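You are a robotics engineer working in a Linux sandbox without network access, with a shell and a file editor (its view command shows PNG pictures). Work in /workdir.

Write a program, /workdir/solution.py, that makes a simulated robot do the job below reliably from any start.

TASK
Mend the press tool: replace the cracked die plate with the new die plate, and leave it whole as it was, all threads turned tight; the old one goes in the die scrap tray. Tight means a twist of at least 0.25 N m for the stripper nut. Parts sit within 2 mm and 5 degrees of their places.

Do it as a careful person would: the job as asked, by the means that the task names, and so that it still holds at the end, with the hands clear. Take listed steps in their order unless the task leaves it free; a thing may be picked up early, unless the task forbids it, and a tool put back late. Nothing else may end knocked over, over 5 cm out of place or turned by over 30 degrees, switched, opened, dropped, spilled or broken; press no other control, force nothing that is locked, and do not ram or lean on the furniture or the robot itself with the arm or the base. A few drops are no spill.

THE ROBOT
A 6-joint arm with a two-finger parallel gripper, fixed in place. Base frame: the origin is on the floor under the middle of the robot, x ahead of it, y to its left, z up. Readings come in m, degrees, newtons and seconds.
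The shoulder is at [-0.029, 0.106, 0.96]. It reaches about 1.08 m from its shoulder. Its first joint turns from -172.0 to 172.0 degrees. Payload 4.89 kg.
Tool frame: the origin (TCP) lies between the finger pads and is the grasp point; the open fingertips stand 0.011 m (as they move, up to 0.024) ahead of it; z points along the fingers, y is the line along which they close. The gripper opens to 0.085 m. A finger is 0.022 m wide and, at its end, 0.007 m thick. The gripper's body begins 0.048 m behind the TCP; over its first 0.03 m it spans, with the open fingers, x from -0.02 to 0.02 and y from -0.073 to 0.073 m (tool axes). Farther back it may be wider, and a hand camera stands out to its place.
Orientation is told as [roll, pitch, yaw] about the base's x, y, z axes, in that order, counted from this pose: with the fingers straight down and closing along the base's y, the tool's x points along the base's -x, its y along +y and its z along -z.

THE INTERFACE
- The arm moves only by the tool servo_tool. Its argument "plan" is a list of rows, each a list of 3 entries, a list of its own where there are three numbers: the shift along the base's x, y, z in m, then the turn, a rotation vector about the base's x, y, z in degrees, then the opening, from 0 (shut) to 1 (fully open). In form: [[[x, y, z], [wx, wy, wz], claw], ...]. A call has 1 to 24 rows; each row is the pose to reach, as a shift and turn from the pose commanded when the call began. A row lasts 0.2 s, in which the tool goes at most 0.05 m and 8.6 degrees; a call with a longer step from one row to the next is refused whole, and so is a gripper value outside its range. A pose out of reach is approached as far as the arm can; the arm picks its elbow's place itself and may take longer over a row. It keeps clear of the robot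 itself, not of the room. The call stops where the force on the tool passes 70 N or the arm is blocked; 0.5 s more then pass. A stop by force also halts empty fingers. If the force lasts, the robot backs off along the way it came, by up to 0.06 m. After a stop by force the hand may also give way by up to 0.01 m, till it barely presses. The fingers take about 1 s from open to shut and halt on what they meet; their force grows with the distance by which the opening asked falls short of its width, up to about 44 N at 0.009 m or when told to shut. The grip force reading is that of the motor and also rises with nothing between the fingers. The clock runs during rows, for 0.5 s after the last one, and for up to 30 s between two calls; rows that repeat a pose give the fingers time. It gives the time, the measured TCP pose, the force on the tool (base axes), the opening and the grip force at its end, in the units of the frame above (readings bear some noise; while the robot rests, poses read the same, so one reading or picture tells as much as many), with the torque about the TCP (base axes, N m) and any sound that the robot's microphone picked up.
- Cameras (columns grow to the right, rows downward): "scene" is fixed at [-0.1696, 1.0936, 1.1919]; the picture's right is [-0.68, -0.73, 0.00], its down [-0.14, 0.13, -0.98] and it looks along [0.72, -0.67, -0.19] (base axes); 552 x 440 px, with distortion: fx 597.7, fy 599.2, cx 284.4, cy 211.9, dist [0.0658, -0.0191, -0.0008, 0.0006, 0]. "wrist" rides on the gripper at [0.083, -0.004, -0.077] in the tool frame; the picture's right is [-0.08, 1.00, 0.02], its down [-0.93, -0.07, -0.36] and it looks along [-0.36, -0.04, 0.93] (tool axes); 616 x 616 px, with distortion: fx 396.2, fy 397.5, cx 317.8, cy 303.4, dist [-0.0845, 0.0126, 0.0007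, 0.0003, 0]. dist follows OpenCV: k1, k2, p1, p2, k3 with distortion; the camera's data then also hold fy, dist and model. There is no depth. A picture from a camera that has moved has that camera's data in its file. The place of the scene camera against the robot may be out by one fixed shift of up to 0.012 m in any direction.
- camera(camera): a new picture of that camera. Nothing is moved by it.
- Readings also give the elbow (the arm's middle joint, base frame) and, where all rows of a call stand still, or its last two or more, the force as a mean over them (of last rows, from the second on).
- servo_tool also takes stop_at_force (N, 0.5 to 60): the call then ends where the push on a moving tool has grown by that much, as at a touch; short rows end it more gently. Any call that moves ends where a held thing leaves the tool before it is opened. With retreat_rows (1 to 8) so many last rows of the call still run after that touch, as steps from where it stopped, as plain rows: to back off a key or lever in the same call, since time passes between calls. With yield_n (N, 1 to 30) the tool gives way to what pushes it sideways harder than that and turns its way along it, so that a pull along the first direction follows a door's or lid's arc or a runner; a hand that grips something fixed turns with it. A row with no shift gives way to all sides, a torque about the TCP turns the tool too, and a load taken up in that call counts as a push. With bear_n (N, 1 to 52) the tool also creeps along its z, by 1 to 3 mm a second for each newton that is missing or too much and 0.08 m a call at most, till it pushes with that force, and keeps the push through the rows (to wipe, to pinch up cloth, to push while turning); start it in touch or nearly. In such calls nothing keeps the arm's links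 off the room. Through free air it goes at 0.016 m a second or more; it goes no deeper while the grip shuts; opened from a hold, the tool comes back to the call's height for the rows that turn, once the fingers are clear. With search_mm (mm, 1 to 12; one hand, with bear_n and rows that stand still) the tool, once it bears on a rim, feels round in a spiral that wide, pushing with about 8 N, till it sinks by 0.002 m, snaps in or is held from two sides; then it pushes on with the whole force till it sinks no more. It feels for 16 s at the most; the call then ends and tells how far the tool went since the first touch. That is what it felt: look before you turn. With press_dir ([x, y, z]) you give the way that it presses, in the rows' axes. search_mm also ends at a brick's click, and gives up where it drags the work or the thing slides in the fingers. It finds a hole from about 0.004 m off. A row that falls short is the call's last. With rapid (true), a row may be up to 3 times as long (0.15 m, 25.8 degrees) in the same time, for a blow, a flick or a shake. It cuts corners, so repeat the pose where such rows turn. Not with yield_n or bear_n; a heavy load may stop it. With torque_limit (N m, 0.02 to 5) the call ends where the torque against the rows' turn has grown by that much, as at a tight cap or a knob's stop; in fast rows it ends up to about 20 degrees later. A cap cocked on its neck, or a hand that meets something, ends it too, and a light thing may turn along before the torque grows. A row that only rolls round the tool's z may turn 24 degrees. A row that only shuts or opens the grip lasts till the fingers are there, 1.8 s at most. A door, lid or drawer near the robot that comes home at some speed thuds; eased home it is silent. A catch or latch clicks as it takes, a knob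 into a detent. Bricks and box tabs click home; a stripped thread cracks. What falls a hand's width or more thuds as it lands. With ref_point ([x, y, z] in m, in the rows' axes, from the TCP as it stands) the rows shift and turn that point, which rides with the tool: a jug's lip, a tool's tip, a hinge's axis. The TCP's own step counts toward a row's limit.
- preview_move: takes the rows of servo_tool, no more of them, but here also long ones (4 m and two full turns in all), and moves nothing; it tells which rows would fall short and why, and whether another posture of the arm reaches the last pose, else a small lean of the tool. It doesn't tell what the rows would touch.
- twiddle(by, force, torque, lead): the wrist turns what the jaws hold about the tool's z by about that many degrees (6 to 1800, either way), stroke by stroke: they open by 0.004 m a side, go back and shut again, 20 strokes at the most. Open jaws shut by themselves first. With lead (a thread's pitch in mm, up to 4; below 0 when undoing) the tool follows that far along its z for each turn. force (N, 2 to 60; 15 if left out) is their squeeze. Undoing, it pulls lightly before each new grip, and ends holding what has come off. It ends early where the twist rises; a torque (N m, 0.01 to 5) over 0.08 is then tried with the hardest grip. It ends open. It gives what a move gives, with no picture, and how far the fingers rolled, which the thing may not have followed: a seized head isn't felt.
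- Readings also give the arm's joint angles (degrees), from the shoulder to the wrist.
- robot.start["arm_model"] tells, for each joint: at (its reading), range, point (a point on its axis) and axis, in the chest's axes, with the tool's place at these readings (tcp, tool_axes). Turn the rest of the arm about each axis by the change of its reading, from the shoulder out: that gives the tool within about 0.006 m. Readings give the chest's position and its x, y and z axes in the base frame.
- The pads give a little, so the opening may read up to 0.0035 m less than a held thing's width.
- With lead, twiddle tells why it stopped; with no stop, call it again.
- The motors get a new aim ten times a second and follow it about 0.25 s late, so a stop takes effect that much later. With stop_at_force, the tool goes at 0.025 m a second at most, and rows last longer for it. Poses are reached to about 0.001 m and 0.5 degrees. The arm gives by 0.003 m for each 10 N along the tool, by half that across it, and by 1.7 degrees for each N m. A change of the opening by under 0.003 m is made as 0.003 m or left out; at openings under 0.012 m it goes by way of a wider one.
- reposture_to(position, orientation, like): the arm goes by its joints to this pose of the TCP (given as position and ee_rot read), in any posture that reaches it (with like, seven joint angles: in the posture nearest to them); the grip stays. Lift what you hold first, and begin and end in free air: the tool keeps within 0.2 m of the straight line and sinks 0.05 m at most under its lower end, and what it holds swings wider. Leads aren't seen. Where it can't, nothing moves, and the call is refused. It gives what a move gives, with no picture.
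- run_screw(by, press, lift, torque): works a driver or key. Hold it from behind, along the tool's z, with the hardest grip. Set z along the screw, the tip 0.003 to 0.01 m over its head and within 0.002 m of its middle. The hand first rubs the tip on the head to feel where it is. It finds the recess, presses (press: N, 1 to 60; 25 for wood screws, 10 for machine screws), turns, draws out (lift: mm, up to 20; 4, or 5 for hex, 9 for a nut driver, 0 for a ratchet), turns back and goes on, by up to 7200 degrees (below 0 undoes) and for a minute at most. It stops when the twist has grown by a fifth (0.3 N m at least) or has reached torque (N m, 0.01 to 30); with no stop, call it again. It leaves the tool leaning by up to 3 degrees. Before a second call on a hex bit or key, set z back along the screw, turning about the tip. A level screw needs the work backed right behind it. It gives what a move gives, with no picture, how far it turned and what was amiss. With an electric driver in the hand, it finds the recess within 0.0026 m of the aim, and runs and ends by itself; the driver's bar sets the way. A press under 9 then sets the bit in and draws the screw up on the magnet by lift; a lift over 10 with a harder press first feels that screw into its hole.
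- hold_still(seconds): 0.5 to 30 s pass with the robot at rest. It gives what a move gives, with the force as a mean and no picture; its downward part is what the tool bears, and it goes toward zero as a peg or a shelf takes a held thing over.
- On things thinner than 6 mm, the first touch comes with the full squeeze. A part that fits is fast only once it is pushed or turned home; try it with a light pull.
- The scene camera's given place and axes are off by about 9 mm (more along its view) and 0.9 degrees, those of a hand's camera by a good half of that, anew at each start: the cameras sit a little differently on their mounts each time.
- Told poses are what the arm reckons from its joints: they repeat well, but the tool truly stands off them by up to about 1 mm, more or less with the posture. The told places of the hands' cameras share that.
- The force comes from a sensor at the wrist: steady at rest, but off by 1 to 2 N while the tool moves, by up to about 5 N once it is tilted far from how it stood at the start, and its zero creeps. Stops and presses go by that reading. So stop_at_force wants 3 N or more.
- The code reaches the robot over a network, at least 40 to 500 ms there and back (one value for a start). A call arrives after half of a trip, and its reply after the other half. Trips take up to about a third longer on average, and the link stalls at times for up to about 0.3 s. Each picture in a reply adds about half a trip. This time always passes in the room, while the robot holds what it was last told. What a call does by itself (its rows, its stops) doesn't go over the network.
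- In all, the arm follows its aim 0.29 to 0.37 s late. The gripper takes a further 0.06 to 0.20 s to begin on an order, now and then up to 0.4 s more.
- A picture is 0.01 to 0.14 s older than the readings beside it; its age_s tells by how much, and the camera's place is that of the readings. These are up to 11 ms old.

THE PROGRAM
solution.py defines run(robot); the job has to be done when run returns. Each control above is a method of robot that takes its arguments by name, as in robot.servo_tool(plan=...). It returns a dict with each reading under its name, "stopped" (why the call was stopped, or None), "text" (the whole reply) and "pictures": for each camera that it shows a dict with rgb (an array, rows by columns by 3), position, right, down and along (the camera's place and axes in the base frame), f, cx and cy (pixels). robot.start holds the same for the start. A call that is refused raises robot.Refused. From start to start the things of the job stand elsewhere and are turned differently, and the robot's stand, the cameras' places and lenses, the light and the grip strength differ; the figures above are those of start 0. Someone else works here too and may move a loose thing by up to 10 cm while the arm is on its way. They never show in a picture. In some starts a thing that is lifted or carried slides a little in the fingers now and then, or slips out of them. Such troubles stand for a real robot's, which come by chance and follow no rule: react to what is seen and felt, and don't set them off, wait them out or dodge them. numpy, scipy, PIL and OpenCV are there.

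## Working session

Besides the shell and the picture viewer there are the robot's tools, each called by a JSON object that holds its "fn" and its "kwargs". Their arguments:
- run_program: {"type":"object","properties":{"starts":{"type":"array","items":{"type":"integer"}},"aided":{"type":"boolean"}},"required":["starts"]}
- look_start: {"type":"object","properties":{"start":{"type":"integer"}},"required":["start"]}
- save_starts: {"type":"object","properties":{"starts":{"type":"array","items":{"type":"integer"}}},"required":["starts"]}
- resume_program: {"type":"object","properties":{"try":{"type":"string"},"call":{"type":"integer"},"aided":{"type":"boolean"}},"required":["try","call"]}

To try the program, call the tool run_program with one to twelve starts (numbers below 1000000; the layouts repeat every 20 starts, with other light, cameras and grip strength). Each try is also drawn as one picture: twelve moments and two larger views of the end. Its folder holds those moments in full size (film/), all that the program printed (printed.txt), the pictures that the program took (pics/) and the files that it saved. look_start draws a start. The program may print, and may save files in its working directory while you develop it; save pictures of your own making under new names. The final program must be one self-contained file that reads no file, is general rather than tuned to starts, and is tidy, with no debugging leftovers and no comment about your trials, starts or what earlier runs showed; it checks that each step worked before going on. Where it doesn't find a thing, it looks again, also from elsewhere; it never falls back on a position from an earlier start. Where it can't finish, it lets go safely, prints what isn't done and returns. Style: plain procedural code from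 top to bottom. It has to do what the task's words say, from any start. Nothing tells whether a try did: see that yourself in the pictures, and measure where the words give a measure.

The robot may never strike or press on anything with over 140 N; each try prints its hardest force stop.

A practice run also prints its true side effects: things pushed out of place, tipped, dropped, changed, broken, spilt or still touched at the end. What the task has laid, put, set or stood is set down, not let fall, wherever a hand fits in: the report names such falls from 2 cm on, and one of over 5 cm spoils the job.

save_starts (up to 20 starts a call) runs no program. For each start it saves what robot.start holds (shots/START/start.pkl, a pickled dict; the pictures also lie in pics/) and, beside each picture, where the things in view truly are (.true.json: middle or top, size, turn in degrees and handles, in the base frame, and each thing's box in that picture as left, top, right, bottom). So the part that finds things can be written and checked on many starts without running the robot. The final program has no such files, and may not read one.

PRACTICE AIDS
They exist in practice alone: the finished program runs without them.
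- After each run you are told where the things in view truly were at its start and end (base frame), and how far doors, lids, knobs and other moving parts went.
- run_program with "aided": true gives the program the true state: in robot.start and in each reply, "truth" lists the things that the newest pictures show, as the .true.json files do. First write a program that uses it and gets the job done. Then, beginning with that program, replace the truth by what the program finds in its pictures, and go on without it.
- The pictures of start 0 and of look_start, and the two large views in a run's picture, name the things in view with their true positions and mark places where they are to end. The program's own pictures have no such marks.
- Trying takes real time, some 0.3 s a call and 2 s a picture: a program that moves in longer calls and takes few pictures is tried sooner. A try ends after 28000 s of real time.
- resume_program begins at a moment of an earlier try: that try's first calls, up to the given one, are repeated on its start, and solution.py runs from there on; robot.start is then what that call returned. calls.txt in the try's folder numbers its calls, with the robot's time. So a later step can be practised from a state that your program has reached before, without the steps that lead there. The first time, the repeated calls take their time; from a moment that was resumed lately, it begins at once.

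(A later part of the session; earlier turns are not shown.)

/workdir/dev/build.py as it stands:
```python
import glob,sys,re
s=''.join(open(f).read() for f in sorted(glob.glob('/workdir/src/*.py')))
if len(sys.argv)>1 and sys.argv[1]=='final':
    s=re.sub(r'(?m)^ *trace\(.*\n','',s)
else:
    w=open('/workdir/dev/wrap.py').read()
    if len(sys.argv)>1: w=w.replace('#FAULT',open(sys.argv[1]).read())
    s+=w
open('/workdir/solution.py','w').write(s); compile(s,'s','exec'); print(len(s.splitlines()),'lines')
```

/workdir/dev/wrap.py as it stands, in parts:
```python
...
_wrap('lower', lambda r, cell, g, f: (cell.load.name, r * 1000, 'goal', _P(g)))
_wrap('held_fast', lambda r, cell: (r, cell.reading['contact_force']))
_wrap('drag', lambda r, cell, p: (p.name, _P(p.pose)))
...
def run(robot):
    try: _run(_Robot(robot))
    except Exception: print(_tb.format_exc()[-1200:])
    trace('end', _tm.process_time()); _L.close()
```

```bash
cd /workdir && sed -i "s/_wrap('held_fast', lambda r, cell: /_wrap('held_fast', lambda r, cell, *a: /; s/format_exc()\[-1200:\]/format_exc()[-400:]/" dev/wrap.py && cat src/a_head.py src/e_arm.py
```

```text
"""Mend the press tool: take it apart, swap the die plate and build it up again.

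Every part is modelled as a few upright prisms. The hand camera finds a part by
fitting the edges of its model to the pictures, on the bench as well as between
the fingers. Poses are 4 x 4 matrices in the base frame. The "hand" frame has
its origin at the TCP, z up along the fingers, y along their closing line and x
pointing away from the camera.
"""
from contextlib import suppress
from copy import copy
from functools import lru_cache
from itertools import product
from types import SimpleNamespace

import cv2
import numpy as np
from scipy import ndimage
from scipy.spatial.transform import Rotation

MM = 0.001
ARM_AXIS = np.array([0.06, 0.0])    # where the first joint's axis stands
SHOULDER_HEIGHT = 0.96
FULL_OPENING = 0.085
JAW_PLAY = 0.016                    # how much wider than a part the jaws open round it
APPROACH = 0.03                     # the straight way in and out along the fingers
GRID_STEP = 0.002                   # of the map of the bench
TRAY_FLOOR = 0.0035
THREAD_PITCH = 1.25                 # mm
TIGHT_TWIST = 0.25                  # N m
RUNNING_TWIST = 0.15                # N m, more than a free nut ever takes
BENCH_GUESS = 0.75                  # a usual bench height; it only aims the first look


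# ---------------------------------------------------------------- poses

def shift(x=0.0, y=0.0, z=0.0):
    pose = np.eye(4)
    pose[:3, 3] = x, y, z
    return pose


def turn(x=0.0, y=0.0, z=0.0):
    """The pose that turns by a rotation vector given in degrees."""
    pose = np.eye(4)
    pose[:3, :3] = cv2.Rodrigues(np.radians([x, y, z]))[0]
    return pose


def inverse(pose):
    return np.linalg.inv(pose)


def apply(pose, points):
    return points @ pose[:3, :3].T + pose[:3, 3]


def placed(pose, point):
    """The same orientation at another point."""
    pose = pose.copy()
    pose[:3, 3] = point
    return pose


def at_height(pose, z):
    return placed(pose, [pose[0, 3], pose[1, 3], z])


def wrap(angle, period=360.0):
    return (angle + period / 2) % period - period / 2


def tilt_of(pose):
    return np.degrees(np.arccos(np.clip(pose[2, 2], -1, 1)))


def lean_onto(direction):
    """The rotation vector that tips the vertical onto a unit direction."""
    axis = np.array([-direction[1], direction[0], 0])
    return axis * np.degrees(np.arccos(np.clip(direction[2], -1, 1))) / max(np.linalg.norm(axis), 1e-9)


def tipped(roll, pitch):
    return turn(y=pitch) @ turn(x=roll)


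def yaw_of(pose):
    """The turn about the vertical that is left once the lean is taken out."""
    return np.degrees(np.arctan2(pose[1, 0] - pose[0, 1], pose[0, 0] + pose[1, 1]))


def levelled(pose):
    """The upright pose that keeps the heading of the x or y axis, whichever lies flatter."""
    x, y = pose[:2, 0] if abs(pose[2, 0]) < abs(pose[2, 1]) else (pose[1, 1], -pose[0, 1])
    return placed(turn(z=np.degrees(np.arctan2(y, x))), pose[:3, 3])


def turn_between(start, goal):
    return Rotation.from_matrix(goal[:3, :3] @ start[:3, :3].T).as_rotvec(degrees=True)


def distance(a, b):
    return np.linalg.norm(a[:3, 3] - b[:3, 3])


def gap(a, b):
    """The level distance between two poses."""
    return np.linalg.norm(a[:2, 3] - b[:2, 3])


# ---------------------------------------------------------------- the arm

class Mishap(Exception):
    """A step went wrong and can be tried again."""


class Stuck(Exception):
    """The job cannot go on."""


def hand_of(cell):
    pose = shift(*cell.reading["position"])
    pose[:3, :3] = Rotation.from_euler("xyz", cell.reading["ee_rot"], degrees=True).as_matrix()
    return pose


def bearing(point):
    x, y = point[:2] - ARM_AXIS
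    return np.degrees(np.arctan2(y, x))


def posture(hand):
    """The arm's swing, the hand's heading against it, and where the wrist is from the shoulder."""
    wrist = apply(hand, np.array([0, 0, 0.242]))
    swing = bearing(wrist) - np.degrees(np.arcsin(0.134 / max(np.linalg.norm(wrist[:2] - ARM_AXIS), 0.134)))
    sideways = turn(z=swing)[:3, 1]
    link = np.cross(sideways, hand[:3, 2])
    link /= max(np.linalg.norm(link), 1e-6)
    heading = np.degrees(np.arctan2(-link @ hand[:3, 1], link @ hand[:3, 0]))
    return swing, heading, wrist - 0.1 * link - 0.134 * sideways - [*ARM_AXIS, SHOULDER_HEIGHT]


def strain(hand):
    """How awkward a pose is for the arm; it cannot take those over 1."""
    if tilt_of(hand) > 62:
        return 9
    _, heading, wrist = posture(hand)
    too_low = wrist[2] + SHOULDER_HEIGHT < hand[2, 3] + 0.09
    return abs(heading) / 165 + 9 * (too_low or np.linalg.norm(wrist) > 0.807)


def within_reach(hand):
    """The pose, drawn toward the robot as far as needed."""
    inward = -0.005 * turn(z=bearing(hand[:3, 3]))[:3, 0]
    while np.linalg.norm(posture(hand)[2]) > 0.8:
        hand = shift(*inward) @ hand
    return hand


def line(start, goal, step, angle=7.0):
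    """Poses from start to goal; the hand turns the way that its last joint allows."""
    ends = []
    for pose in (start, goal):
        joints = sum(posture(pose)[:2])
        ends.append(np.r_[pose[:3, 3], lean_onto(pose[:3, 2]), joints + wrap(yaw_of(pose) - joints)])
    change = ends[1] - ends[0]
    count = int(max(np.linalg.norm(change[:3]) / step, np.linalg.norm(change[3:]) / angle)) + 1
    return [shift(*v[:3]) @ turn(*v[3:6]) @ turn(z=v[6]) for v in np.linspace(*ends, count + 1)[1:]]


def note(cell, reading):
    """Keep a reply of the robot; returns why the call stopped, if it did."""
    cell.reading, cell.view = reading, None
    stopped = reading["stopped"] or ""
    if "left the tool" in stopped:
        if cell.load:
            cell.load.pose = hand_of(cell) @ cell.load.hold
        cell.load = None
        raise Mishap("it slipped out of the fingers")
    return stopped


def servo(cell, poses, **options):
    here = hand_of(cell)
    plan = [[(pose[:3, 3] - here[:3, 3]).tolist(), turn_between(here, pose).tolist(), cell.claw] for pose in poses]
    return note(cell, cell.robot.servo_tool(plan=plan, **options))


def move(cell, goals, step=0.035, **options):
    """Go through the goals in straight lines; returns whether a touch that was asked for ended it."""
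    poses = [hand_of(cell)]
    for goal in goals:
        poses += line(poses[-1], goal, step)
    for first in range(1, len(poses), 22):
        chunk = poses[first:first + 22]
        stopped = servo(cell, chunk + chunk[-1:], **options)
        if stopped and options:
            return True
        if stopped or distance(hand_of(cell), chunk[-1]) > 0.012:
            raise Mishap(stopped or "the arm fell short")
    return False


def align(cell, goal):
    """Go to the pose and take out what is left over."""
    for _ in range(3):
        if distance(hand_of(cell), goal) > 0.3 * MM or np.linalg.norm(turn_between(hand_of(cell), goal)) > 0.35:
            move(cell, [goal], 0.01)


def feel(cell, goal, force=5, step=0.005):
    """Go slowly toward the goal; returns whether something was in the way."""
    return move(cell, [goal], step, stop_at_force=force)


def set_jaws(cell, opening):
    cell.claw = float(min(opening / FULL_OPENING, 1))
    servo(cell, [hand_of(cell)] * 2)


def look(cell):
    if cell.view is None:
        picture = cell.robot.camera(camera="wrist")["pictures"]["wrist"]
        hand = camera_pose(picture) @ inverse(cell.told_mount)
        cell.view = make_view(picture, hand, cell.mount, cell.reading["opening"])
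    if cell.load:
        cell.load.pose = cell.view.hand @ cell.load.hold
    return cell.view
```

```bash
cd /workdir && cat src/i_handle.py
```

```text
# ---------------------------------------------------------------- handling

def handles(part):
    """Where the part can be held.

    Each gives its height on the part, its width, how far the tips reach past it, and the spins, pitches and
    slides (mm) of the hand that it allows.
    """
    scale, (_, _, _, half_width, _, bottom, top, _) = part.size[0], part.solids[0]
    middle, width = scale * (bottom + top) / 2, scale * (2 * half_width + BEVEL * MM)
    pitches = [pitch for pitch in range(-180, 180, 15) if pitch]
    if part.kind == "nut":
        yield middle, width, 6.5 * MM, range(0, 360, 30), (0,), (0,)
        yield middle, width, 4 * MM, range(0, 360, 30), pitches, (0,)
        return
    if part.kind == "plate":
        yield middle, width, middle - 1.3 * MM, (0, 180), [0] + pitches, (0, -15, 15, -30, 30)
    else:
        yield middle, width, 14 * MM, (0, 180), (0, -15, 15, -30, 30), (0, -20, 20)
        yield 35 * MM * scale, 22 * MM * scale, 7 * MM, (90, 270), range(-90, 91, 15), (0,)


def square_grips(part):
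    """Exact ways to hold the part: how poor the hold is, the part's pose in the hand, and its width there."""
    for height, width, depth, spins, pitches, slides in handles(part):
        for spin, pitch, slide, lift in product(spins, pitches, slides, (0, 1.5, 3, 5)):
            axes = turn(z=spin) @ turn(y=pitch)
            back = axes[:3, 2]
            if part.kind == "plate" and abs(back[0]) > 0.6 and slide * back[0] < 5:
                continue    # its end would reach into the palm
            corner = 11 * MM * abs(axes[2, 0])
            tips = shift(slide * MM, 0, height + np.sign(round(back[2], 3)) * (corner - depth))
            hand = shift(*-8 * MM * back[:2]) @ tips @ axes @ shift(z=tip_length(width) + lift * MM)
            poorness = abs(slide) / 15 + lift / 2 + bool(spin % 180) * (0.4 if part.kind == "nut" else 3)
            yield poorness, inverse(hand), width


def rough_grips(part):
    """Ways to seize a plate or bar across its edges, however it leans, just to put it down somewhere better."""
    solid, along = part.solids[0], part.pose[:3, 0]
    section = np.array([(0, side * solid[3], z) for side in (-1, 1) for z in solid[5:7]])
    for slide, spin, roll, lift in product((0, -20, 20, -35, 35), (0, 180), (0, -15, 15, -30, 30), (1.5, 4)):
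        points = apply(frame_of(part), section + [slide * MM, 0, 0])
        axes = turn(z=np.degrees(np.arctan2(along[1], along[0])) + spin) @ turn(x=roll)
        local = (points - points.mean(axis=0)) @ axes[:3, :3]
        width, height = np.ptp(local[:, 1:], axis=0)
        pinched = local[[local[:, 1].argmin(), local[:, 1].argmax()]]
        by_faces = abs(axes[:3, 1] @ part.pose[:3, 2]) > 0.985
        if by_faces or np.ptp(pinched[:, 2]) < 0.65 * width:
            depth = 0.02 - height / 2 if by_faces else height / 2
            hand = placed(axes, points.mean(axis=0)) @ shift(z=tip_length(width) - depth + lift * MM)
            if part.kind == "plate" or not by_faces or abs(slide) > 25:
                askew = 0 if by_faces else np.ptp(pinched[:, 2]) / width
                yield abs(slide) / 15 + lift / 2 + 4 * askew, inverse(hand) @ part.pose, width


def has_room(cell, top, hand, width, spare):
    """Whether the arm can take the pose, and the hand can come and go along its fingers."""
    return (strain(hand) < 1 and hand_room(cell, top, hand, width) > spare
            and hand_room(cell, top, hand @ shift(z=APPROACH), width, (JAW_PLAY,)) > spare)


def open_goals(cell, top, goals, hold, width):
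    """The goals that a part held in this way can be brought to."""
    return [goal for goal in goals if has_room(cell, top, goal @ inverse(hold), width, -2 * MM)]


def best_grip(cell, top, part, goals):
    """The soundest grip that has room and from which the part is easiest to put at one of the goals, if any."""
    widened, options = widen(top, 0.006), []
    grips = [(False, *grip) for grip in square_grips(part)]
    if part.kind != "nut" and abs(part.pose[2, 1]) > 0.1:
        grips += [(True, *grip) for grip in rough_grips(part)]
    for rough, poorness, hold, width in grips:
        hand = part.pose @ inverse(hold)
        if has_room(cell, top, hand, width, 0.5 * MM):
            cramped = hand_room(cell, widened, hand, width, (JAW_PLAY,)) < 0.5 * MM
            tried = sum(distance(hand, earlier) < 0.008 for earlier in part.blocked)
            ends = np.array(goals) @ inverse(hold)
            later = 50 if rough else min(tilt_of(end) / 10 + min(strain(end), 2) for end in ends)
            cost = poorness + strain(hand) + tilt_of(hand) / 40 + 3 * cramped + 6 * tried + later
            if tried < 2:
                options.append(SimpleNamespace(cost=cost, hand=hand, hold=hold, width=width, rough=rough))
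    options.sort(key=lambda grip: grip.cost)
    direct = (grip for grip in options if grip.cost < options[0].cost + 3
              and open_goals(cell, top, goals, grip.hold, grip.width))
    return next(direct, options[0] if options else None)


def best_goal(cell, goals):
    """The goal that is easiest with the load held as it is, if the hand has room at any."""
    hold, here = cell.load.hold, hand_of(cell)

    def effort(goal):
        return strain(goal @ inverse(hold)) + np.linalg.norm(turn_between(here @ hold, goal)) / 120

    return min(open_goals(cell, heights(cell, cell.load), goals, hold, cell.reading["opening"]),
               key=effort, default=None)


def withdraw(cell):
    """Take the empty hand up out of the way and open it."""
    hand = hand_of(cell) @ shift(z=APPROACH)
    high = at_height(hand, max(hand[2, 3], cell.bench + 0.16))
    move(cell, [hand, within_reach(high), within_reach(placed(turn(z=yaw_of(high)), high[:3, 3]))], 0.02)
    set_jaws(cell, FULL_OPENING)


def release(cell, play=JAW_PLAY):
    cell.load = None
    set_jaws(cell, cell.reading["opening"] + play)


def drag(cell, part):
    """Draw a part that the fingers cannot get round into the open, with the shut fingertips on top of it."""
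    top, points = heights(cell, part), outline(part)
    spot = middle_of(part) + [0, 0, part.size[2] * np.ptp(part.solids[0][5:7]) / 2]
    hands = [facing(spot) @ turn(y=-lean) @ turn(z=yaw) @ shift(z=tip_length(0))
             for lean in (0, 20, 40) for yaw in range(0, 360, 180 if lean else 30)]
    hands = [hand for hand in hands if strain(hand) < 1 and hand_room(cell, top, hand, 0) > -3 * MM]
    if not hands:
        raise Stuck(f"the fingers cannot get at the {part.name}")
    hand, crowding = min(hands, key=lambda hand: strain(hand) + tilt_of(hand)), widen(top, 0.03)

    def trouble(step):
        met = [(top[tuple(cells_of(cell, points + k * step).T)] > points[:, 2] - cell.bench + 0.003).mean()
               for k in (0.2, 0.5, 1)]
        crowded = crowding[tuple(cells_of(cell, points + step).T)].mean()
        return sum(met) + 5 * crowded + (strain(shift(*step) @ hand) > 1)

    step = min((0.06 * (facing(spot) @ turn(z=angle))[:3, 0] for angle in range(180, 540, 15)), key=trouble)
    set_jaws(cell, 0)
    travel(cell, shift(z=0.03) @ hand)
    if not feel(cell, shift(z=-0.008) @ hand, 5, 0.004):
        raise Mishap("it is not under the fingers")
    servo(cell, line(hand_of(cell), shift(*step) @ hand_of(cell), 0.003), bear_n=14, press_dir=[0, 0, -1])
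    part.pose, part.lost = shift(*step) @ part.pose, True


def turn_nut(cell, nut, angle, torque):
    """Twiddle the nut and see how high it then stands; returns why the twiddling stopped, if it did."""
    cell.load = None
    lead = THREAD_PITCH if angle > 0 else -THREAD_PITCH
    stopped = note(cell, cell.robot.twiddle(by=angle, force=30, torque=torque, lead=lead))
    if "still held" in stopped:
        cell.load, cell.claw = nut, 0.0
        return stopped
    cell.claw = cell.reading["opening"] / FULL_OPENING
    if cell.reading["opening"] < 0.015:
        raise Mishap("it is not between the fingers")
    view, seen = look(cell), copy(nut)
    nut.pose = seen.pose = view.hand @ nut.hold
    if fit([view], seen, freedom((1, 1.5, 4)), (), (12, 8, 5, 3, 2), view.hand) > 0.5:
        trace("nut on stud", view.n, agreement([view], seen), (seen.pose - seat_of(cell, nut))[:3, 3] * 1000, (nut.pose - seen.pose)[:3, 3] * 1000)
        nut.pose = seen.pose
    return stopped


def is_down(cell, nut):
    return nut.pose[2, 3] - seat_of(cell, nut)[2, 3] < 3.5 * MM


def held_fast(cell, angle=0):
    """Whether the nut withstands a light, lasting pull, also while it is undone by the angle."""
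    if not feel(cell, shift(z=0.012) @ hand_of(cell), 4, 0.0012):
        return False
    pulled, lead = shift(z=2.5 * MM) @ hand_of(cell), THREAD_PITCH * MM * angle / 360
    angles = [0] * 4 + list(range(0, angle, 15)) + [angle] * 2
    servo(cell, [pulled @ turn(z=step) for step in angles], **{"torque_limit": RUNNING_TWIST} if angle else {})
    if pulled[2, 3] - hand_of(cell)[2, 3] < 1.2 * MM - lead / 2:
        return False
    servo(cell, [shift(z=lead - 2.5 * MM) @ hand_of(cell)])
    return True


def unscrew(cell, nut):
    """The shoe stands loose and would turn along, so only the short stroke that loosens the nut is hard.

    The last turns are made under a pull, which keeps the nut from jamming where its thread ends.
    """
    for _ in range(20):
        if not is_down(cell, nut):
            hand = at_height(hand_of(cell), nut.pose[2, 3] - nut.hold[2, 3])
            move(cell, [hand @ turn(z=-30 - posture(hand)[1])])
            set_jaws(cell, 0)
            cell.load = nut
            if held_fast(cell, 175):
                nut.pose = hand_of(cell) @ nut.hold
                release(cell, 0.012)
        elif turn_nut(cell, nut, -360, RUNNING_TWIST) and not cell.load:
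            turn_nut(cell, nut, -20, 1.5)
        if cell.load:
            return
    raise Mishap("it does not come off its stud")


def start_thread(cell, goal):
    """Turn the nut on its stud, without letting go, until a pull shows that the thread has caught it."""
    nut, above = cell.load, hand_of(cell)
    for x, y in ((0, 0), (1.4, 0), (-1.4, 0), (0, 1.4), (0, -1.4)):
        lower(cell, goal @ shift(x * MM, y * MM), 6)
        servo(cell, [hand_of(cell) @ turn(z=-angle) for angle in range(15, 121, 15)],
              bear_n=8, torque_limit=RUNNING_TWIST)
        nut.pose = hand_of(cell) @ nut.hold
        if held_fast(cell):
            if not is_down(cell, nut):
                return
            release(cell)
            raise Mishap("it has sunk past its thread")
        move(cell, [at_height(hand_of(cell), above[2, 3]), above])
    raise Mishap("its thread does not catch")


def tighten(cell, nut):
    """Run the nut down, then turn it on by a few degrees at a time while the wrist measures the twist."""
    if not any(turn_nut(cell, nut, 1800, RUNNING_TWIST) and is_down(cell, nut) for _ in range(7)):
        raise Mishap("it does not run down its stud")
    move(cell, [hand_of(cell) @ turn(z=np.clip(-posture(hand_of(cell))[1], 0, 50))])
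    zero, twists = cell.reading["moment"][2], [0]
    set_jaws(cell, 0)
    while np.mean(twists[-2:]) < TIGHT_TWIST + 0.1 and sum(np.greater(twists, TIGHT_TWIST)) < 7 and len(twists) < 24:
        servo(cell, [hand_of(cell) @ turn(z=-2)])
        twists.append(cell.reading["moment"][2] - zero)
    trace("twists", np.array(twists))
    release(cell)
    if max(twists) < TIGHT_TWIST + 0.02:
        raise Mishap("it does not come tight")
    nut.pose = seat_of(cell, nut)


def lift_free(cell):
    """Draw the load straight up, off its studs or pillars if it is on them."""
    part = cell.load
    part.pose = hand_of(cell) @ part.hold
    post_top = cell.bench + part.size[2] * (PILLAR_TOP if part.kind == "bolster" else STUD_TOP) * MM
    goal = shift(z=max(post_top - part.pose[2, 3], 0) * on_posts(cell, part) + 0.006) @ hand_of(cell)
    if feel(cell, goal, 20) or hand_of(cell)[2, 3] < goal[2, 3] - 0.004:
        raise Mishap("it sticks")


def pick(cell, part, grip):
    """Take the part from where it was just seen and lift it free."""
    set_jaws(cell, grip.width + JAW_PLAY)
    above = grip.hand @ shift(z=APPROACH)
    travel(cell, above)
    if move(cell, [above, grip.hand], 0.005, stop_at_force=6) and distance(hand_of(cell), grip.hand) > 2.5 * MM:
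        part.blocked.append(grip.hand)
        raise Mishap("the fingers met something on the way")
    part.hold = grip.hold
    align(cell, grip.hand)
    if part.kind == "nut" and on_posts(cell, part):
        unscrew(cell, part)
    else:
        set_jaws(cell, 0)
    if abs(cell.reading["opening"] + MM - grip.width) > (0.3 * grip.width if grip.rough else 3 * MM):
        cell.load = None
        raise Mishap("the fingers did not shut on it")
    if part.kind == "nut":    # it is the same any way round its axis, so its y axis can be the hand's
        part.hold = part.hold @ turn(z=np.degrees(np.arctan2(-part.hold[1, 0], part.hold[1, 1])))
    cell.load = part
    view = look(cell)
    free = freedom((0, 1, 1)) if part.kind == "nut" else freedom((3, 1, 0), (0, 0, 1))
    if fit([view], part, free, axes=view.hand) > 0.5:
        trace("gripped", part.name, agreement([view], part), (inverse(view.hand) @ part.pose - part.hold)[:3, 3] * 1000)
        part.hold = inverse(view.hand) @ part.pose
    lift_free(cell)


def check_hold(cell):
    """See how the load sits between the fingers now. If it has slid, that is most likely straight down."""
    view, part, reaches, pads = look(cell), cell.load, (14, 10, 6, 4, 3, 2), shift(z=-0.016)
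    quality = fit([view], part, freedom((0, 0, 5), (0, 3 * (part.kind != "nut"), 0)), (), reaches, view.hand)
    trials = [(quality + 0.1, part.pose)]
    for drop, pitch in product((0, 0.005, 0.01), (0, -12, 12)):
        part.pose = view.hand @ pads @ turn(y=pitch) @ inverse(pads) @ shift(z=-drop) @ part.hold
        quality = fit([view], part, freedom((5, 0.4, 5), (0.5, 3, 0.5)), (), reaches, view.hand)
        trials.append((quality, part.pose))
    quality, pose = best_of(trials)
    trace("hold", part.name, quality, quality == trials[0][0], (inverse(view.hand) @ pose - part.hold)[:3, 3] * 1000, turn_between(part.hold, inverse(view.hand) @ pose))
    if quality > 0.55:
        part.hold = inverse(view.hand) @ pose


def carry(cell, goal):
    """Bring the load over its goal."""
    travel(cell, goal @ inverse(cell.load.hold))
    check_hold(cell)


def lower(cell, goal, force):
    """Let the load straight down onto the goal until it bears; returns how far above it that is."""
    hand = goal @ inverse(cell.load.hold)
    align(cell, at_height(hand, hand_of(cell)[2, 3]))
    if not feel(cell, shift(z=-0.01) @ hand, force, 0.0025):
        raise Mishap("nothing bears it where it was to rest")
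    return hand_of(cell)[2, 3] - hand[2, 3]


def set_down(cell, goal):
    part = cell.load
    carry(cell, goal)
    short = lower(cell, goal, 7 if part.kind == "bolster" else 5)
    if short > (0.012 if part.kind == "bolster" else 0.006):
        raise Mishap("something is in the way")
    release(cell)
    part.pose = shift(z=max(short, 0)) @ goal if part.kind == "bolster" else goal


def fit_on_press(cell, goal):
    """Thread the load onto its studs or pillars and bring it home."""
    part, shoe = cell.load, cell.shoe
    seat = inverse(shoe.pose) @ goal
    carry(cell, goal)
    if part.kind != "bolster" and not follow(cell, look(cell), shoe, 0.15):    # the bolster hides the shoe
        locate(cell, shoe)
        carry(cell, shoe.pose @ seat)
    goal = shoe.pose @ seat
    if tilt_of(part.hold) > (4 if part.kind == "nut" else 12):
        raise Mishap("it has tipped in the fingers")
    if part.kind == "nut":
        start_thread(cell, goal)
        tighten(cell, part)
        return
    short, part.pose = lower(cell, goal, 8), goal
    for _ in range(3):
        if short > 2 * MM:
            height = hand_of(cell)[2, 3]
            servo(cell, [hand_of(cell)] * 3, bear_n=10, search_mm=3)
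            feel(cell, at_height(hand_of(cell), height - short - 0.005), 8, 0.0025)
            short += hand_of(cell)[2, 3] - height
    if short > 2 * MM:
        raise Mishap("it does not go down onto its seat")
    release(cell)


def poses_at(cell, part, spot, attitude):
    """The part in that attitude on the bench at the spot, facing all ways."""
    poses = [turn(z=yaw_of(cell.shoe.pose) + yaw) @ attitude for yaw in range(0, 360, 30)]
    return [resting(part, shift(*spot - middle_of(part, pose)) @ pose, cell.bench) for pose in poses]


def across_tray(cell, bolster):
    """The bolster, whose punch sticks out below, can wait upright across the tray's rim."""
    rim = cell.tray.size[2] * TRAY[0][6] - bolster.size[2] * BOLSTER[0][5]
    return [cell.tray.pose @ shift(z=rim) @ turn(z=yaw) for yaw in (90, -90)]


def put_aside(cell):
    """Set the load down in the way from which the next grip gets it most nearly right way up."""
    part, top, width = cell.load, heights(cell, cell.load), cell.reading["opening"]
    room = np.hypot(*part.solids[0][2:4]) + 0.02
    spot = free_spot(cell, max(room, 0.06 if tilt_of(part.hold) < 20 else 0.11), part)
    upright = across_tray(cell, part) if part.kind == "bolster" else poses_at(cell, part, spot, turn())
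    rests = [pose for rest in RESTS[part.kind][1:] for pose in poses_at(cell, part, spot, tipped(*rest))]
    hanging = sorted((turn(x=roll) @ part.hold for roll in ((-40, 40) if width < 0.018 else (0,))), key=tilt_of)

    def next_cost(goal):
        there = copy(part)
        there.pose = goal
        grip = best_grip(cell, top, there, upright)
        return (grip.cost if grip else 99) + tilt_of(goal @ inverse(part.hold)) / 40

    for number, goals in enumerate([upright, rests] + [poses_at(cell, part, spot, way) for way in hanging]):
        goals = open_goals(cell, top, goals, part.hold, width)
        if goals:
            set_down(cell, min(goals, key=next_cost) if number else best_goal(cell, goals))
            part.lost = number > 1
            return
    raise Mishap("there is nowhere to put it")


def let_go(cell):
    """End up with an empty hand in free air, whatever happened."""
    with suppress(Mishap, Stuck, cell.robot.Refused):
        if cell.load:
            lift_free(cell)
            put_aside(cell)
    with suppress(Mishap, cell.robot.Refused):
        if cell.load:
            feel(cell, at_height(hand_of(cell), cell.bench + 0.015), 6)
    with suppress(Mishap, cell.robot.Refused):
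        if cell.claw == 0:
            release(cell)
        withdraw(cell)
```

```bash
cd /workdir && cat src/j_job.py src/f_room.py
```

```text
# ---------------------------------------------------------------- the job

def all_in_place(cell, view):
    """Whether the loose parts that lie in full view are where they were last seen."""
    loose = [part for part in cell.parts if part is not cell.shoe and not on_posts(cell, part)]
    shown = [part for part in loose if in_sight(view, outline(part), screens(cell, part)).mean() > 0.7]
    return all(follow(cell, view, copy(part)) for part in shown)


def check_loose_parts(cell, centre, radius, without=None):
    """See again what lies round a place where things may have been struck or moved."""
    for part in others_than(cell, without):
        if gap(part.pose, centre) < radius and not on_posts(cell, part):
            with suppress(Stuck):    # it may only be covered for now
                locate(cell, part)


def clear_spot(cell, part):
    """A free spot on the bench; a fresh picture shows that nothing has been put there."""
    for _ in range(4):
        spot = free_spot(cell, 0.055 if part.kind == "nut" else 0.075)
        view = overlook(cell, spot, 0.2)
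        strength = top_view(view, level_grid(spot, 0.036, GRID_STEP, cell.bench))[1]
        if (strength > 22).sum() < 8 and all_in_place(cell, view):
            return spot
        check_loose_parts(cell, shift(*spot), 0.3)
        if (strength > 22).sum() >= 8:
            cell.ground[tuple(cells_of(cell, spot))] = MM
    raise Stuck("there is no free spot on the bench")


def goals_at(cell, part, place):
    """The poses that the part may take at the place: "press", "tray" or "aside"."""
    if place == "press":
        locate(cell, cell.shoe)
        seat = seat_of(cell, part)
        return [seat, seat @ turn(z=180)] if part.kind == "nut" or part.solids is DIE else [seat]
    if place == "aside" and part.kind != "bolster":
        return poses_at(cell, part, clear_spot(cell, part), turn())
    tray = cell.tray
    locate(cell, tray)
    if place == "aside":
        return across_tray(cell, part)
    return [resting(part, tray.pose @ turn(z=yaw) @ turn(y=face), cell.bench + TRAY_FLOOR)
            for yaw in (0, 180) for face in (0, 180)]


def try_to_bring(cell, part, place):
    """One go at moving the part; returns whether it is then seen at the place."""
    if part.lost:
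        locate(cell, part)
        check_loose_parts(cell, part.pose, 0.2, part)
    goals = goals_at(cell, part, place)
    locate(cell, part)
    grip, goal = best_grip(cell, heights(cell, part), part, goals), None
    if grip is None:
        drag(cell, part)
    else:
        pick(cell, part, grip)
        if not grip.rough and (place != "press" or tilt_of(grip.hold) < 10):
            goal = best_goal(cell, goals)
        if goal is None:
            put_aside(cell)
        elif place == "press":
            fit_on_press(cell, goal)
        else:
            set_down(cell, goal)
    withdraw(cell)
    if goal is None:
        return False
    locate(cell, part)
    if place == "press":
        return distance(part.pose, seat_of(cell, part)) < 2 * MM and tilt_of(part.pose) < 3
    if place == "aside":
        return distance(part.pose, goal) < 0.015
    locate(cell, cell.tray)
    return gap(part.pose, cell.tray.pose) < 0.02 and abs(part.pose[2, 2]) > 0.97


def bring(cell, part, place):
    for _ in range(12):
        try:
            if try_to_bring(cell, part, place):
                return
        except (Mishap, cell.robot.Refused) as mishap:
            print(f"The {part.name}: {mishap}.")
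            trace("MISHAP", part.name, mishap)
            let_go(cell)
            part.lost = True
    raise Stuck(f"the {part.name} went wrong too often")


def run(robot):
    cell = SimpleNamespace(robot=robot, reading=robot.start, claw=1.0, load=None, view=None)
    cell.told_mount = cell.mount = inverse(hand_of(cell)) @ camera_pose(robot.start["pictures"]["wrist"])
    steps = None
    try:
        (cracked, *upper), new_die = get_to_know(cell)
        steps = [(part, "aside") for part in upper[::-1] + [cracked]]
        steps += [(part, "press") for part in [new_die] + upper] + [(cracked, "tray")]
        while steps:
            bring(cell, *steps[0])
            steps.pop(0)
        print("The press tool is mended and the cracked die plate is in the scrap tray.")
    except (Stuck, Mishap, robot.Refused) as trouble:
        if steps:
            let_go(cell)
        left = "; ".join(f"{part.name} to {place}" for part, place in steps) if steps else "the whole job"
        print(f"Stopped: {trouble}. Not done: {left}.")
# ---------------------------------------------------------------- room to move

def others_than(cell, part):
    return [other for other in cell.parts if other is not part and not other.lost]


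def screens(cell, part=None):
    """The parts that may hide the given one."""
    return [other for other in others_than(cell, part) if other.kind != "tray"]


def cells_of(cell, points):
    indices = np.round((points[..., :2] - cell.grid[0, 0, :2]) / GRID_STEP)
    return np.clip(indices, 0, len(cell.grid) - 1).astype(np.int32)


def part_heights(cell, without=None):
    """A map of how high the known parts stand over the bench."""
    top = np.zeros(cell.grid.shape[:2], np.float32)
    for part in others_than(cell, without):
        for solid in part.solids:
            points = apply(frame_of(part), corners(solid))
            hull = cv2.convexHull(cells_of(cell, points)[:, ::-1].copy())
            height, layer = float(points[:, 2].max() - cell.bench), np.zeros_like(top)
            cv2.fillConvexPoly(layer, hull, TRAY_FLOOR if part.kind == "tray" else height)
            top = np.maximum(top, cv2.polylines(layer, [hull], True, height))
    return top


def distance_to(mask):
    return ndimage.distance_transform_edt(~mask) * GRID_STEP


def bare_bench(cell, view):
    """Where the picture shows bare bench: plain, joined to and coloured like what lies round the parts."""
    colours, strength, _, valid = top_view(view, cell.grid)
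    shade = np.log(cv2.GaussianBlur(colours, (0, 0), 1) + 4)
    chroma = shade - shade.mean(axis=2, keepdims=True)
    away = distance_to(part_heights(cell) > 0)
    plain = valid & (strength < 9) & (away > 0)
    beside = plain & (away > 0.01) & (away < 0.06)
    if beside.sum() < 200:
        return np.zeros_like(plain)
    plain &= np.linalg.norm(chroma - np.median(chroma[beside], axis=0), axis=2) < 0.1
    plain &= np.abs(shade - np.median(shade[beside], axis=0)).mean(axis=2) < 0.55
    labels, count = ndimage.label(ndimage.binary_opening(plain, iterations=2))
    joined = np.bincount(labels[beside], minlength=count + 1) > 100
    return joined[labels] & (labels > 0)


def without_stains(bare):
    """What is too small or too thin to be a thing counts as bare."""
    labels, _ = ndimage.label(ndimage.binary_opening(~bare, iterations=4))
    return (labels == 0) | (np.bincount(labels.ravel()) * GRID_STEP ** 2 < 0.036 ** 2)[labels]


def map_ground(cell, views):
    """Heights to keep above wherever no bare bench was seen.

    They rise behind the press, where the leaflet leans, and are next to nothing before the bench's edge.
    """
    cell.grid = level_grid(cell.shoe.pose[:3, 3], 0.6, GRID_STEP, cell.bench)
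    bare = np.any([bare_bench(cell, view) for view in views], axis=0)
    away = distance_to(without_stains(bare | (distance_to(part_heights(cell) > 0) < 0.016)))
    depth = apply(inverse(cell.shoe.pose), cell.grid)[..., 1]
    before = (np.cumsum(bare, axis=0) == 0) & (depth < -0.1)
    cell.ground = np.select([away == 0, before, depth > 0.08], [0, MM, np.clip(2.5 * away, 0.05, 0.28)], 0.05)


def heights(cell, without=None):
    return np.maximum(cell.ground, part_heights(cell, without))


def widen(top, margin):
    width = 2 * round(margin / GRID_STEP) + 1
    return cv2.dilate(top, cv2.getStructuringElement(cv2.MORPH_ELLIPSE, (width, width)))


@lru_cache(maxsize=None)
def hand_points(opening, x, y, z):
    """Points on the fingers, the camera at x, y, z, the gripper's body and the wrist, in the hand frame."""
    x, y, z = x / MM, y / MM, z / MM
    solids = finger_solids(opening) + (rod(36, z - 6, z + 30, x, y), rod(16, z - 6, z, x, y),
                                       rod(80, 80, 130), rod(124, 180, 300))
    return np.vstack([corners(solid) for solid in solids])


def headroom(cell, top, points):
    """How far the points could sink before one of them meets something."""
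    return (points[:, 2] - cell.bench - top[tuple(cells_of(cell, points).T)]).min()


def hand_room(cell, top, hand, width, plays=(0, JAW_PLAY)):
    """The hand's headroom with the jaws shut on that width and open round it."""
    return min(headroom(cell, top, apply(hand, hand_points(width + play, *cell.told_mount[:3, 3])))
               for play in plays)


def low_way(cell, top, stops, step):
    """Poses along the stops, each as low as the hand and its load can pass there."""
    points, load, poses = hand_points(cell.reading["opening"], *cell.told_mount[:3, 3]), cell.load, stops[:1]
    if load:
        points = np.vstack([points] + [outline(load, load.hold @ np.diag([1, k, 1, 1])) for k in (1, 0.5, 0)])
    for stop in stops[1:]:
        poses += line(poses[-1], stop, step, 380 * step)
    return [shift(z=-headroom(cell, top, apply(pose, points))) @ pose for pose in poses]


def risk(cell, way):
    """How bad a way is for a load: long, high, off the bare bench or out of reach."""
    return sum(gap(a, b) * ((b[2, 3] - cell.bench) ** 2 + 0.05 * (cell.ground[tuple(cells_of(cell, b[:3, 3]))] > 0)
                            + (strain(b) > 1)) for a, b in zip(way, way[1:]))


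def travel(cell, goal):
    """Go over everything on the way to the goal, or to straight above it if it is too low for that.

    A load is carried no higher than it has to be, and rather round things than over them.
    """
    here, top = hand_of(cell), np.maximum(widen(heights(cell, cell.load), 0.01), 0.008) + 0.012
    stops = [here, goal]
    if cell.load:
        detours = [[here, shift(*0.11 * turn(z=yaw_of(end) + angle)[:3, 0]) @ end, goal]
                   for end in stops for angle in range(0, 360, 30)]
        stops = min([stops] + detours, key=lambda option: risk(cell, low_way(cell, top, option, 0.015)))
    poses = low_way(cell, top, stops, 0.006)
    lowest = np.array([pose[2, 3] for pose in poses])
    if not cell.load:
        lowest = np.maximum(lowest, np.linspace(here[2, 3], goal[2, 3], len(poses)))
    poses = [at_height(pose, z) for pose, z in zip(poses, ndimage.maximum_filter1d(lowest, 9))]
    move(cell, poses[:1] + poses[:-1:3] + poses[-1:] * 2 + [at_height(goal, lowest[-1])], 0.022)


def free_spot(cell, room, without=None):
    """A spot of bench near the press, but not in the way out of it, with so much room or else the most."""
    top = heights(cell, without)
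    space = np.minimum(distance_to(top > 0), distance_to(top > 0.06) - 0.04)
    radius = np.linalg.norm(cell.grid[..., :2] - ARM_AXIS, axis=2)
    local = apply(inverse(cell.shoe.pose), cell.grid)
    space[(radius < 0.42) | (radius > 0.9 - room) | (local[..., 1] > 0.05)] = 0
    in_the_way = ramp(np.hypot(local[..., 0], local[..., 1] + 0.08), room + 0.04, room)
    best = (30 * np.minimum(space, room) - np.linalg.norm(local, axis=2) - 0.08 * in_the_way).argmax()
    if space.ravel()[best] < 0.04:
        raise Stuck("there is no free spot on the bench")
    return cell.grid.reshape(-1, 3)[best]
```

```bash
cd /workdir && python dev/build.py
```

```text
1670 lines
```

{"fn": "run_program", "kwargs": {"starts": [107,42], "aided": true}}

```text
start 107: the program ran to its end; ended at 1419 s after 439 calls; force stops 0; side effects: none; picture: runs/024_start107/film.png
truly, at the start (base frame, m): new die plate middle [0.608, -0.255, 0.741], turned -78.0 degrees; strip guide plate middle [0.787, 0.109, 0.776], turned -102.0 degrees; stripper plate middle [0.787, 0.109, 0.785], turned -102.0 degrees; stop collar middle [0.804, 0.189, 0.785], turned -102.0 degrees; stop collar middle [0.77, 0.03, 0.785], turned -102.0 degrees; punch bolster middle [0.787, 0.109, 0.825], turned -102.0 degrees; stripper nut middle [0.794, 0.141, 0.8], turned -102.0 degrees; stripper nut middle [0.78, 0.078, 0.8], turned -102.0 degrees; cracked die plate middle [0.787, 0.109, 0.764], turned -102.0 degrees; die scrap tray top [0.835, -0.193, 0.738], turned -65.0 degrees
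truly, at the end (base frame, m): new die plate middle [0.786, 0.11, 0.764], turned -104.0 degrees; strip guide plate middle [0.786, 0.11, 0.776], turned -104.0 degrees; stripper plate middle [0.786, 0.11, 0.785], turned -104.0 degrees; stop collar middle [0.806, 0.189, 0.785], turned -104.0 degrees; stop collar middle [0.766, 0.032, 0.785], turned -104.0 degrees; punch bolster middle [0.786, 0.11, 0.825], turned -104.0 degrees; stripper nut middle [0.794, 0.142, 0.799], turned -98.0 degrees; stripper nut middle [0.778, 0.079, 0.799], turned 167.0 degrees; cracked die plate middle [0.837, -0.193, 0.746], turned -65.0 degrees; die scrap tray top [0.836, -0.193, 0.738], turned -65.0 degrees; die scrap tray middle [0.836, -0.193, 0.753], turned -65.0 degrees; die shoe middle [0.786, 0.11, 0.785], turned -104.0 degrees; leaflet middle [1.027, 0.142, 0.868], turned -103.0 degrees
The new die plate: the fingers met something on the way.
The press tool is mended and the cracked die plate is in the scrap tray.

start 42: the program ran to its end; ended at 1621 s after 456 calls; force stops 0; side effects: none; picture: runs/024_start42/film.png
truly, at the start (base frame, m): new die plate middle [0.67, 0.283, 0.746], turned 89.0 degrees; strip guide plate middle [0.802, 0.381, 0.781], turned -97.0 degrees; stripper plate middle [0.802, 0.381, 0.791], turned -97.0 degrees; stop collar middle [0.812, 0.464, 0.791], turned -97.0 degrees; stop collar middle [0.792, 0.298, 0.791], turned -97.0 degrees; punch bolster middle [0.802, 0.381, 0.832], turned -97.0 degrees; stripper nut middle [0.806, 0.414, 0.806], turned -97.0 degrees; stripper nut middle [0.798, 0.348, 0.806], turned -97.0 degrees; cracked die plate middle [0.802, 0.381, 0.769], turned -97.0 degrees; die scrap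 tray top [0.88, 0.106, 0.742], turned -59.0 degrees
truly, at the end (base frame, m): new die plate middle [0.802, 0.382, 0.769], turned 83.0 degrees; strip guide plate middle [0.802, 0.382, 0.781], turned -97.0 degrees; stripper plate middle [0.802, 0.382, 0.791], turned -97.0 degrees; stop collar middle [0.812, 0.465, 0.791], turned -97.0 degrees; stop collar middle [0.792, 0.298, 0.791], turned -97.0 degrees; punch bolster middle [0.802, 0.382, 0.832], turned -97.0 degrees; stripper nut middle [0.806, 0.415, 0.806], turned -87.0 degrees; stripper nut middle [0.798, 0.349, 0.806], turned -102.0 degrees; cracked die plate middle [0.881, 0.106, 0.75], turned -59.0 degrees; die scrap tray top [0.881, 0.106, 0.742], turned -59.0 degrees; die scrap tray middle [0.881, 0.106, 0.755], turned -59.0 degrees; die shoe middle [0.802, 0.382, 0.791], turned -97.0 degrees; leaflet middle [1.045, 0.469, 0.868], turned -106.0 degrees
The press tool is mended and the cracked die plate is in the scrap tray.
```

```bash
cd /workdir && grep -h "twists\|MISHAP\|held_fast\|calibrate" runs/024_start107/log.txt | cut -c1-220; echo; grep -h "twists\|MISHAP\|calibrate" runs/024_start42/log.txt | cut -c1-220; grep -B8 -A12 MISHAP runs/024_start107/log.txt | cut -c1-260
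```

```text
[10|19] calibrate [0.89, 0.93, 0.96, 0.92, 0.96] [786.83 109.44 745.38] y-101.9 t0.0 1.037 [ 3.35  1.76 -3.67] (2.5s)
[73|284] held_fast True [-1.4, -0.2, 0.6] (0.0s)
[80|300] held_fast True [-2.0, 2.9, -1.5] (0.0s)
[86|317] held_fast False [0.2, 0.2, -1.1] (0.0s)
[123|516] held_fast True [3.2, 1.2, -3.4] (0.0s)
[130|533] held_fast True [-0.9, -0.1, -0.5] (0.0s)
[136|549] held_fast False [-0.2, -0.3, -0.7] (0.0s)
[225|720] MISHAP new die plate the fingers met something on the way
[325|931] held_fast True [0.8, -0.8, -1.5] (0.0s)
[339|1097] twists [0.   0.12 0.28 0.1  0.28 0.35 0.39]
[365|1143] held_fast True [-1.5, -0.7, -1.2] (0.0s)
[381|1311] twists [0.   0.18 0.18 0.22 0.3  0.24 0.23 0.44 0.27]

[10|20] calibrate [0.85, 0.91, 0.93, 0.88, 0.93] [802.2  380.57 744.31] y-96.6 t0.0 1.058 [2.81 1.92 4.63] (2.0s)
[364|1276] twists [0.   0.28 0.39 0.47]
[406|1522] twists [0.   0.21 0.16 0.12 0.09 0.21 0.26 0.39 0.39]
[212|695]   * servo_tool {'stop_at_force': 5} [0.6631, 0.1359, 0.7545] [-0.1, 0.0, 79.0] F [-0.4, -1.3, -5.7] M [0.2, -0.04, 0.01] o 0.056 stopped in row 12: the force on the tool changed by as much as was asked; the commanded po   
[212|695] lower cracked die plate -0.538 goal [662.83 135.44 733.8 ] y-101.7 t0.0 (0.0s)
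[217|702] follow v46 cracked die plate True 0.988 [663.31 135.29 733.8 ] y-101.7 t0.0 (0.0s)
[217|702] bring =========== done cracked die plate aside (1.0s)
[219|705] follow v47 die shoe True 0.885 [784.85 111.38 733.8 ] y-101.7 t0.0 (0.1s)
[222|713] follow v48 new die plate True 0.988 [ 608.25 -255.44  733.8 ] y102.7 t0.0 (0.0s)
[222|713] best_grip new die plate [ 608.25 -255.44  754.82] y-77.3 t0.0 hold [ -0.    -0.   -21.02] y-180.0 t0.0 0.056 False (0.1s)
[225|720]   * servo_tool {'stop_at_force': 6} [0.6082, -0.2556, 0.7637] [-0.2, -0.1, -77.7] F [0.4, -0.4, 0.3] M [0.06, 0.06, -0.01] o 0.072 stopped in row 8: the force on the tool changed by as much as was asked; the commanded pos   
[225|720] MISHAP new die plate the fingers met something on the way
[229|726] follow v49 new die plate False 0.03 [ 608.25 -255.44  733.8 ] y102.7 t0.0 (0.0s)
[231|740] near 50 new die plate 0.927 0.977 [ 551.52 -241.37  741.06] 0.0
[231|740] search v49 new die plate (True, 1) True 0.876 [ 551.52 -241.37  733.8 ] y103.4 t0.0 (19.8s)
[234|757] follow v51 die shoe True 0.89 [784.99 111.32 733.8 ] y-101.7 t0.0 (0.1s)
[237|764] follow v52 new die plate True 0.987 [ 551.5  -241.39  733.8 ] y103.2 t0.0 (0.0s)
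[237|764] best_grip new die plate [ 551.5  -241.39  754.82] y-76.8 t0.0 hold [ -0.    -0.   -21.02] y-180.0 t0.0 0.056 False (0.1s)
[243|775] align [ 0.   -0.21 -0.52] [ 0.25  0.26 -0.31] (0.0s)
[245|777] gripped new die plate 0.784 [-0.94 -0.03  0.  ]
[246|778] pick new die plate 0.056 71.0 (0.1s)
[249|787] hold new die plate 0.914 True [ 0.01  0.   -4.02] [ 0.   -0.06 -0.  ]
[249|787] follow v54 die shoe True 0.665 [784.41 111.98 733.8 ] y-101.7 t0.0 (0.0s)
[252|790] align [0.57 0.47 0.2 ] [-0.38 -0.02 -0.1 ] (0.0s)
```

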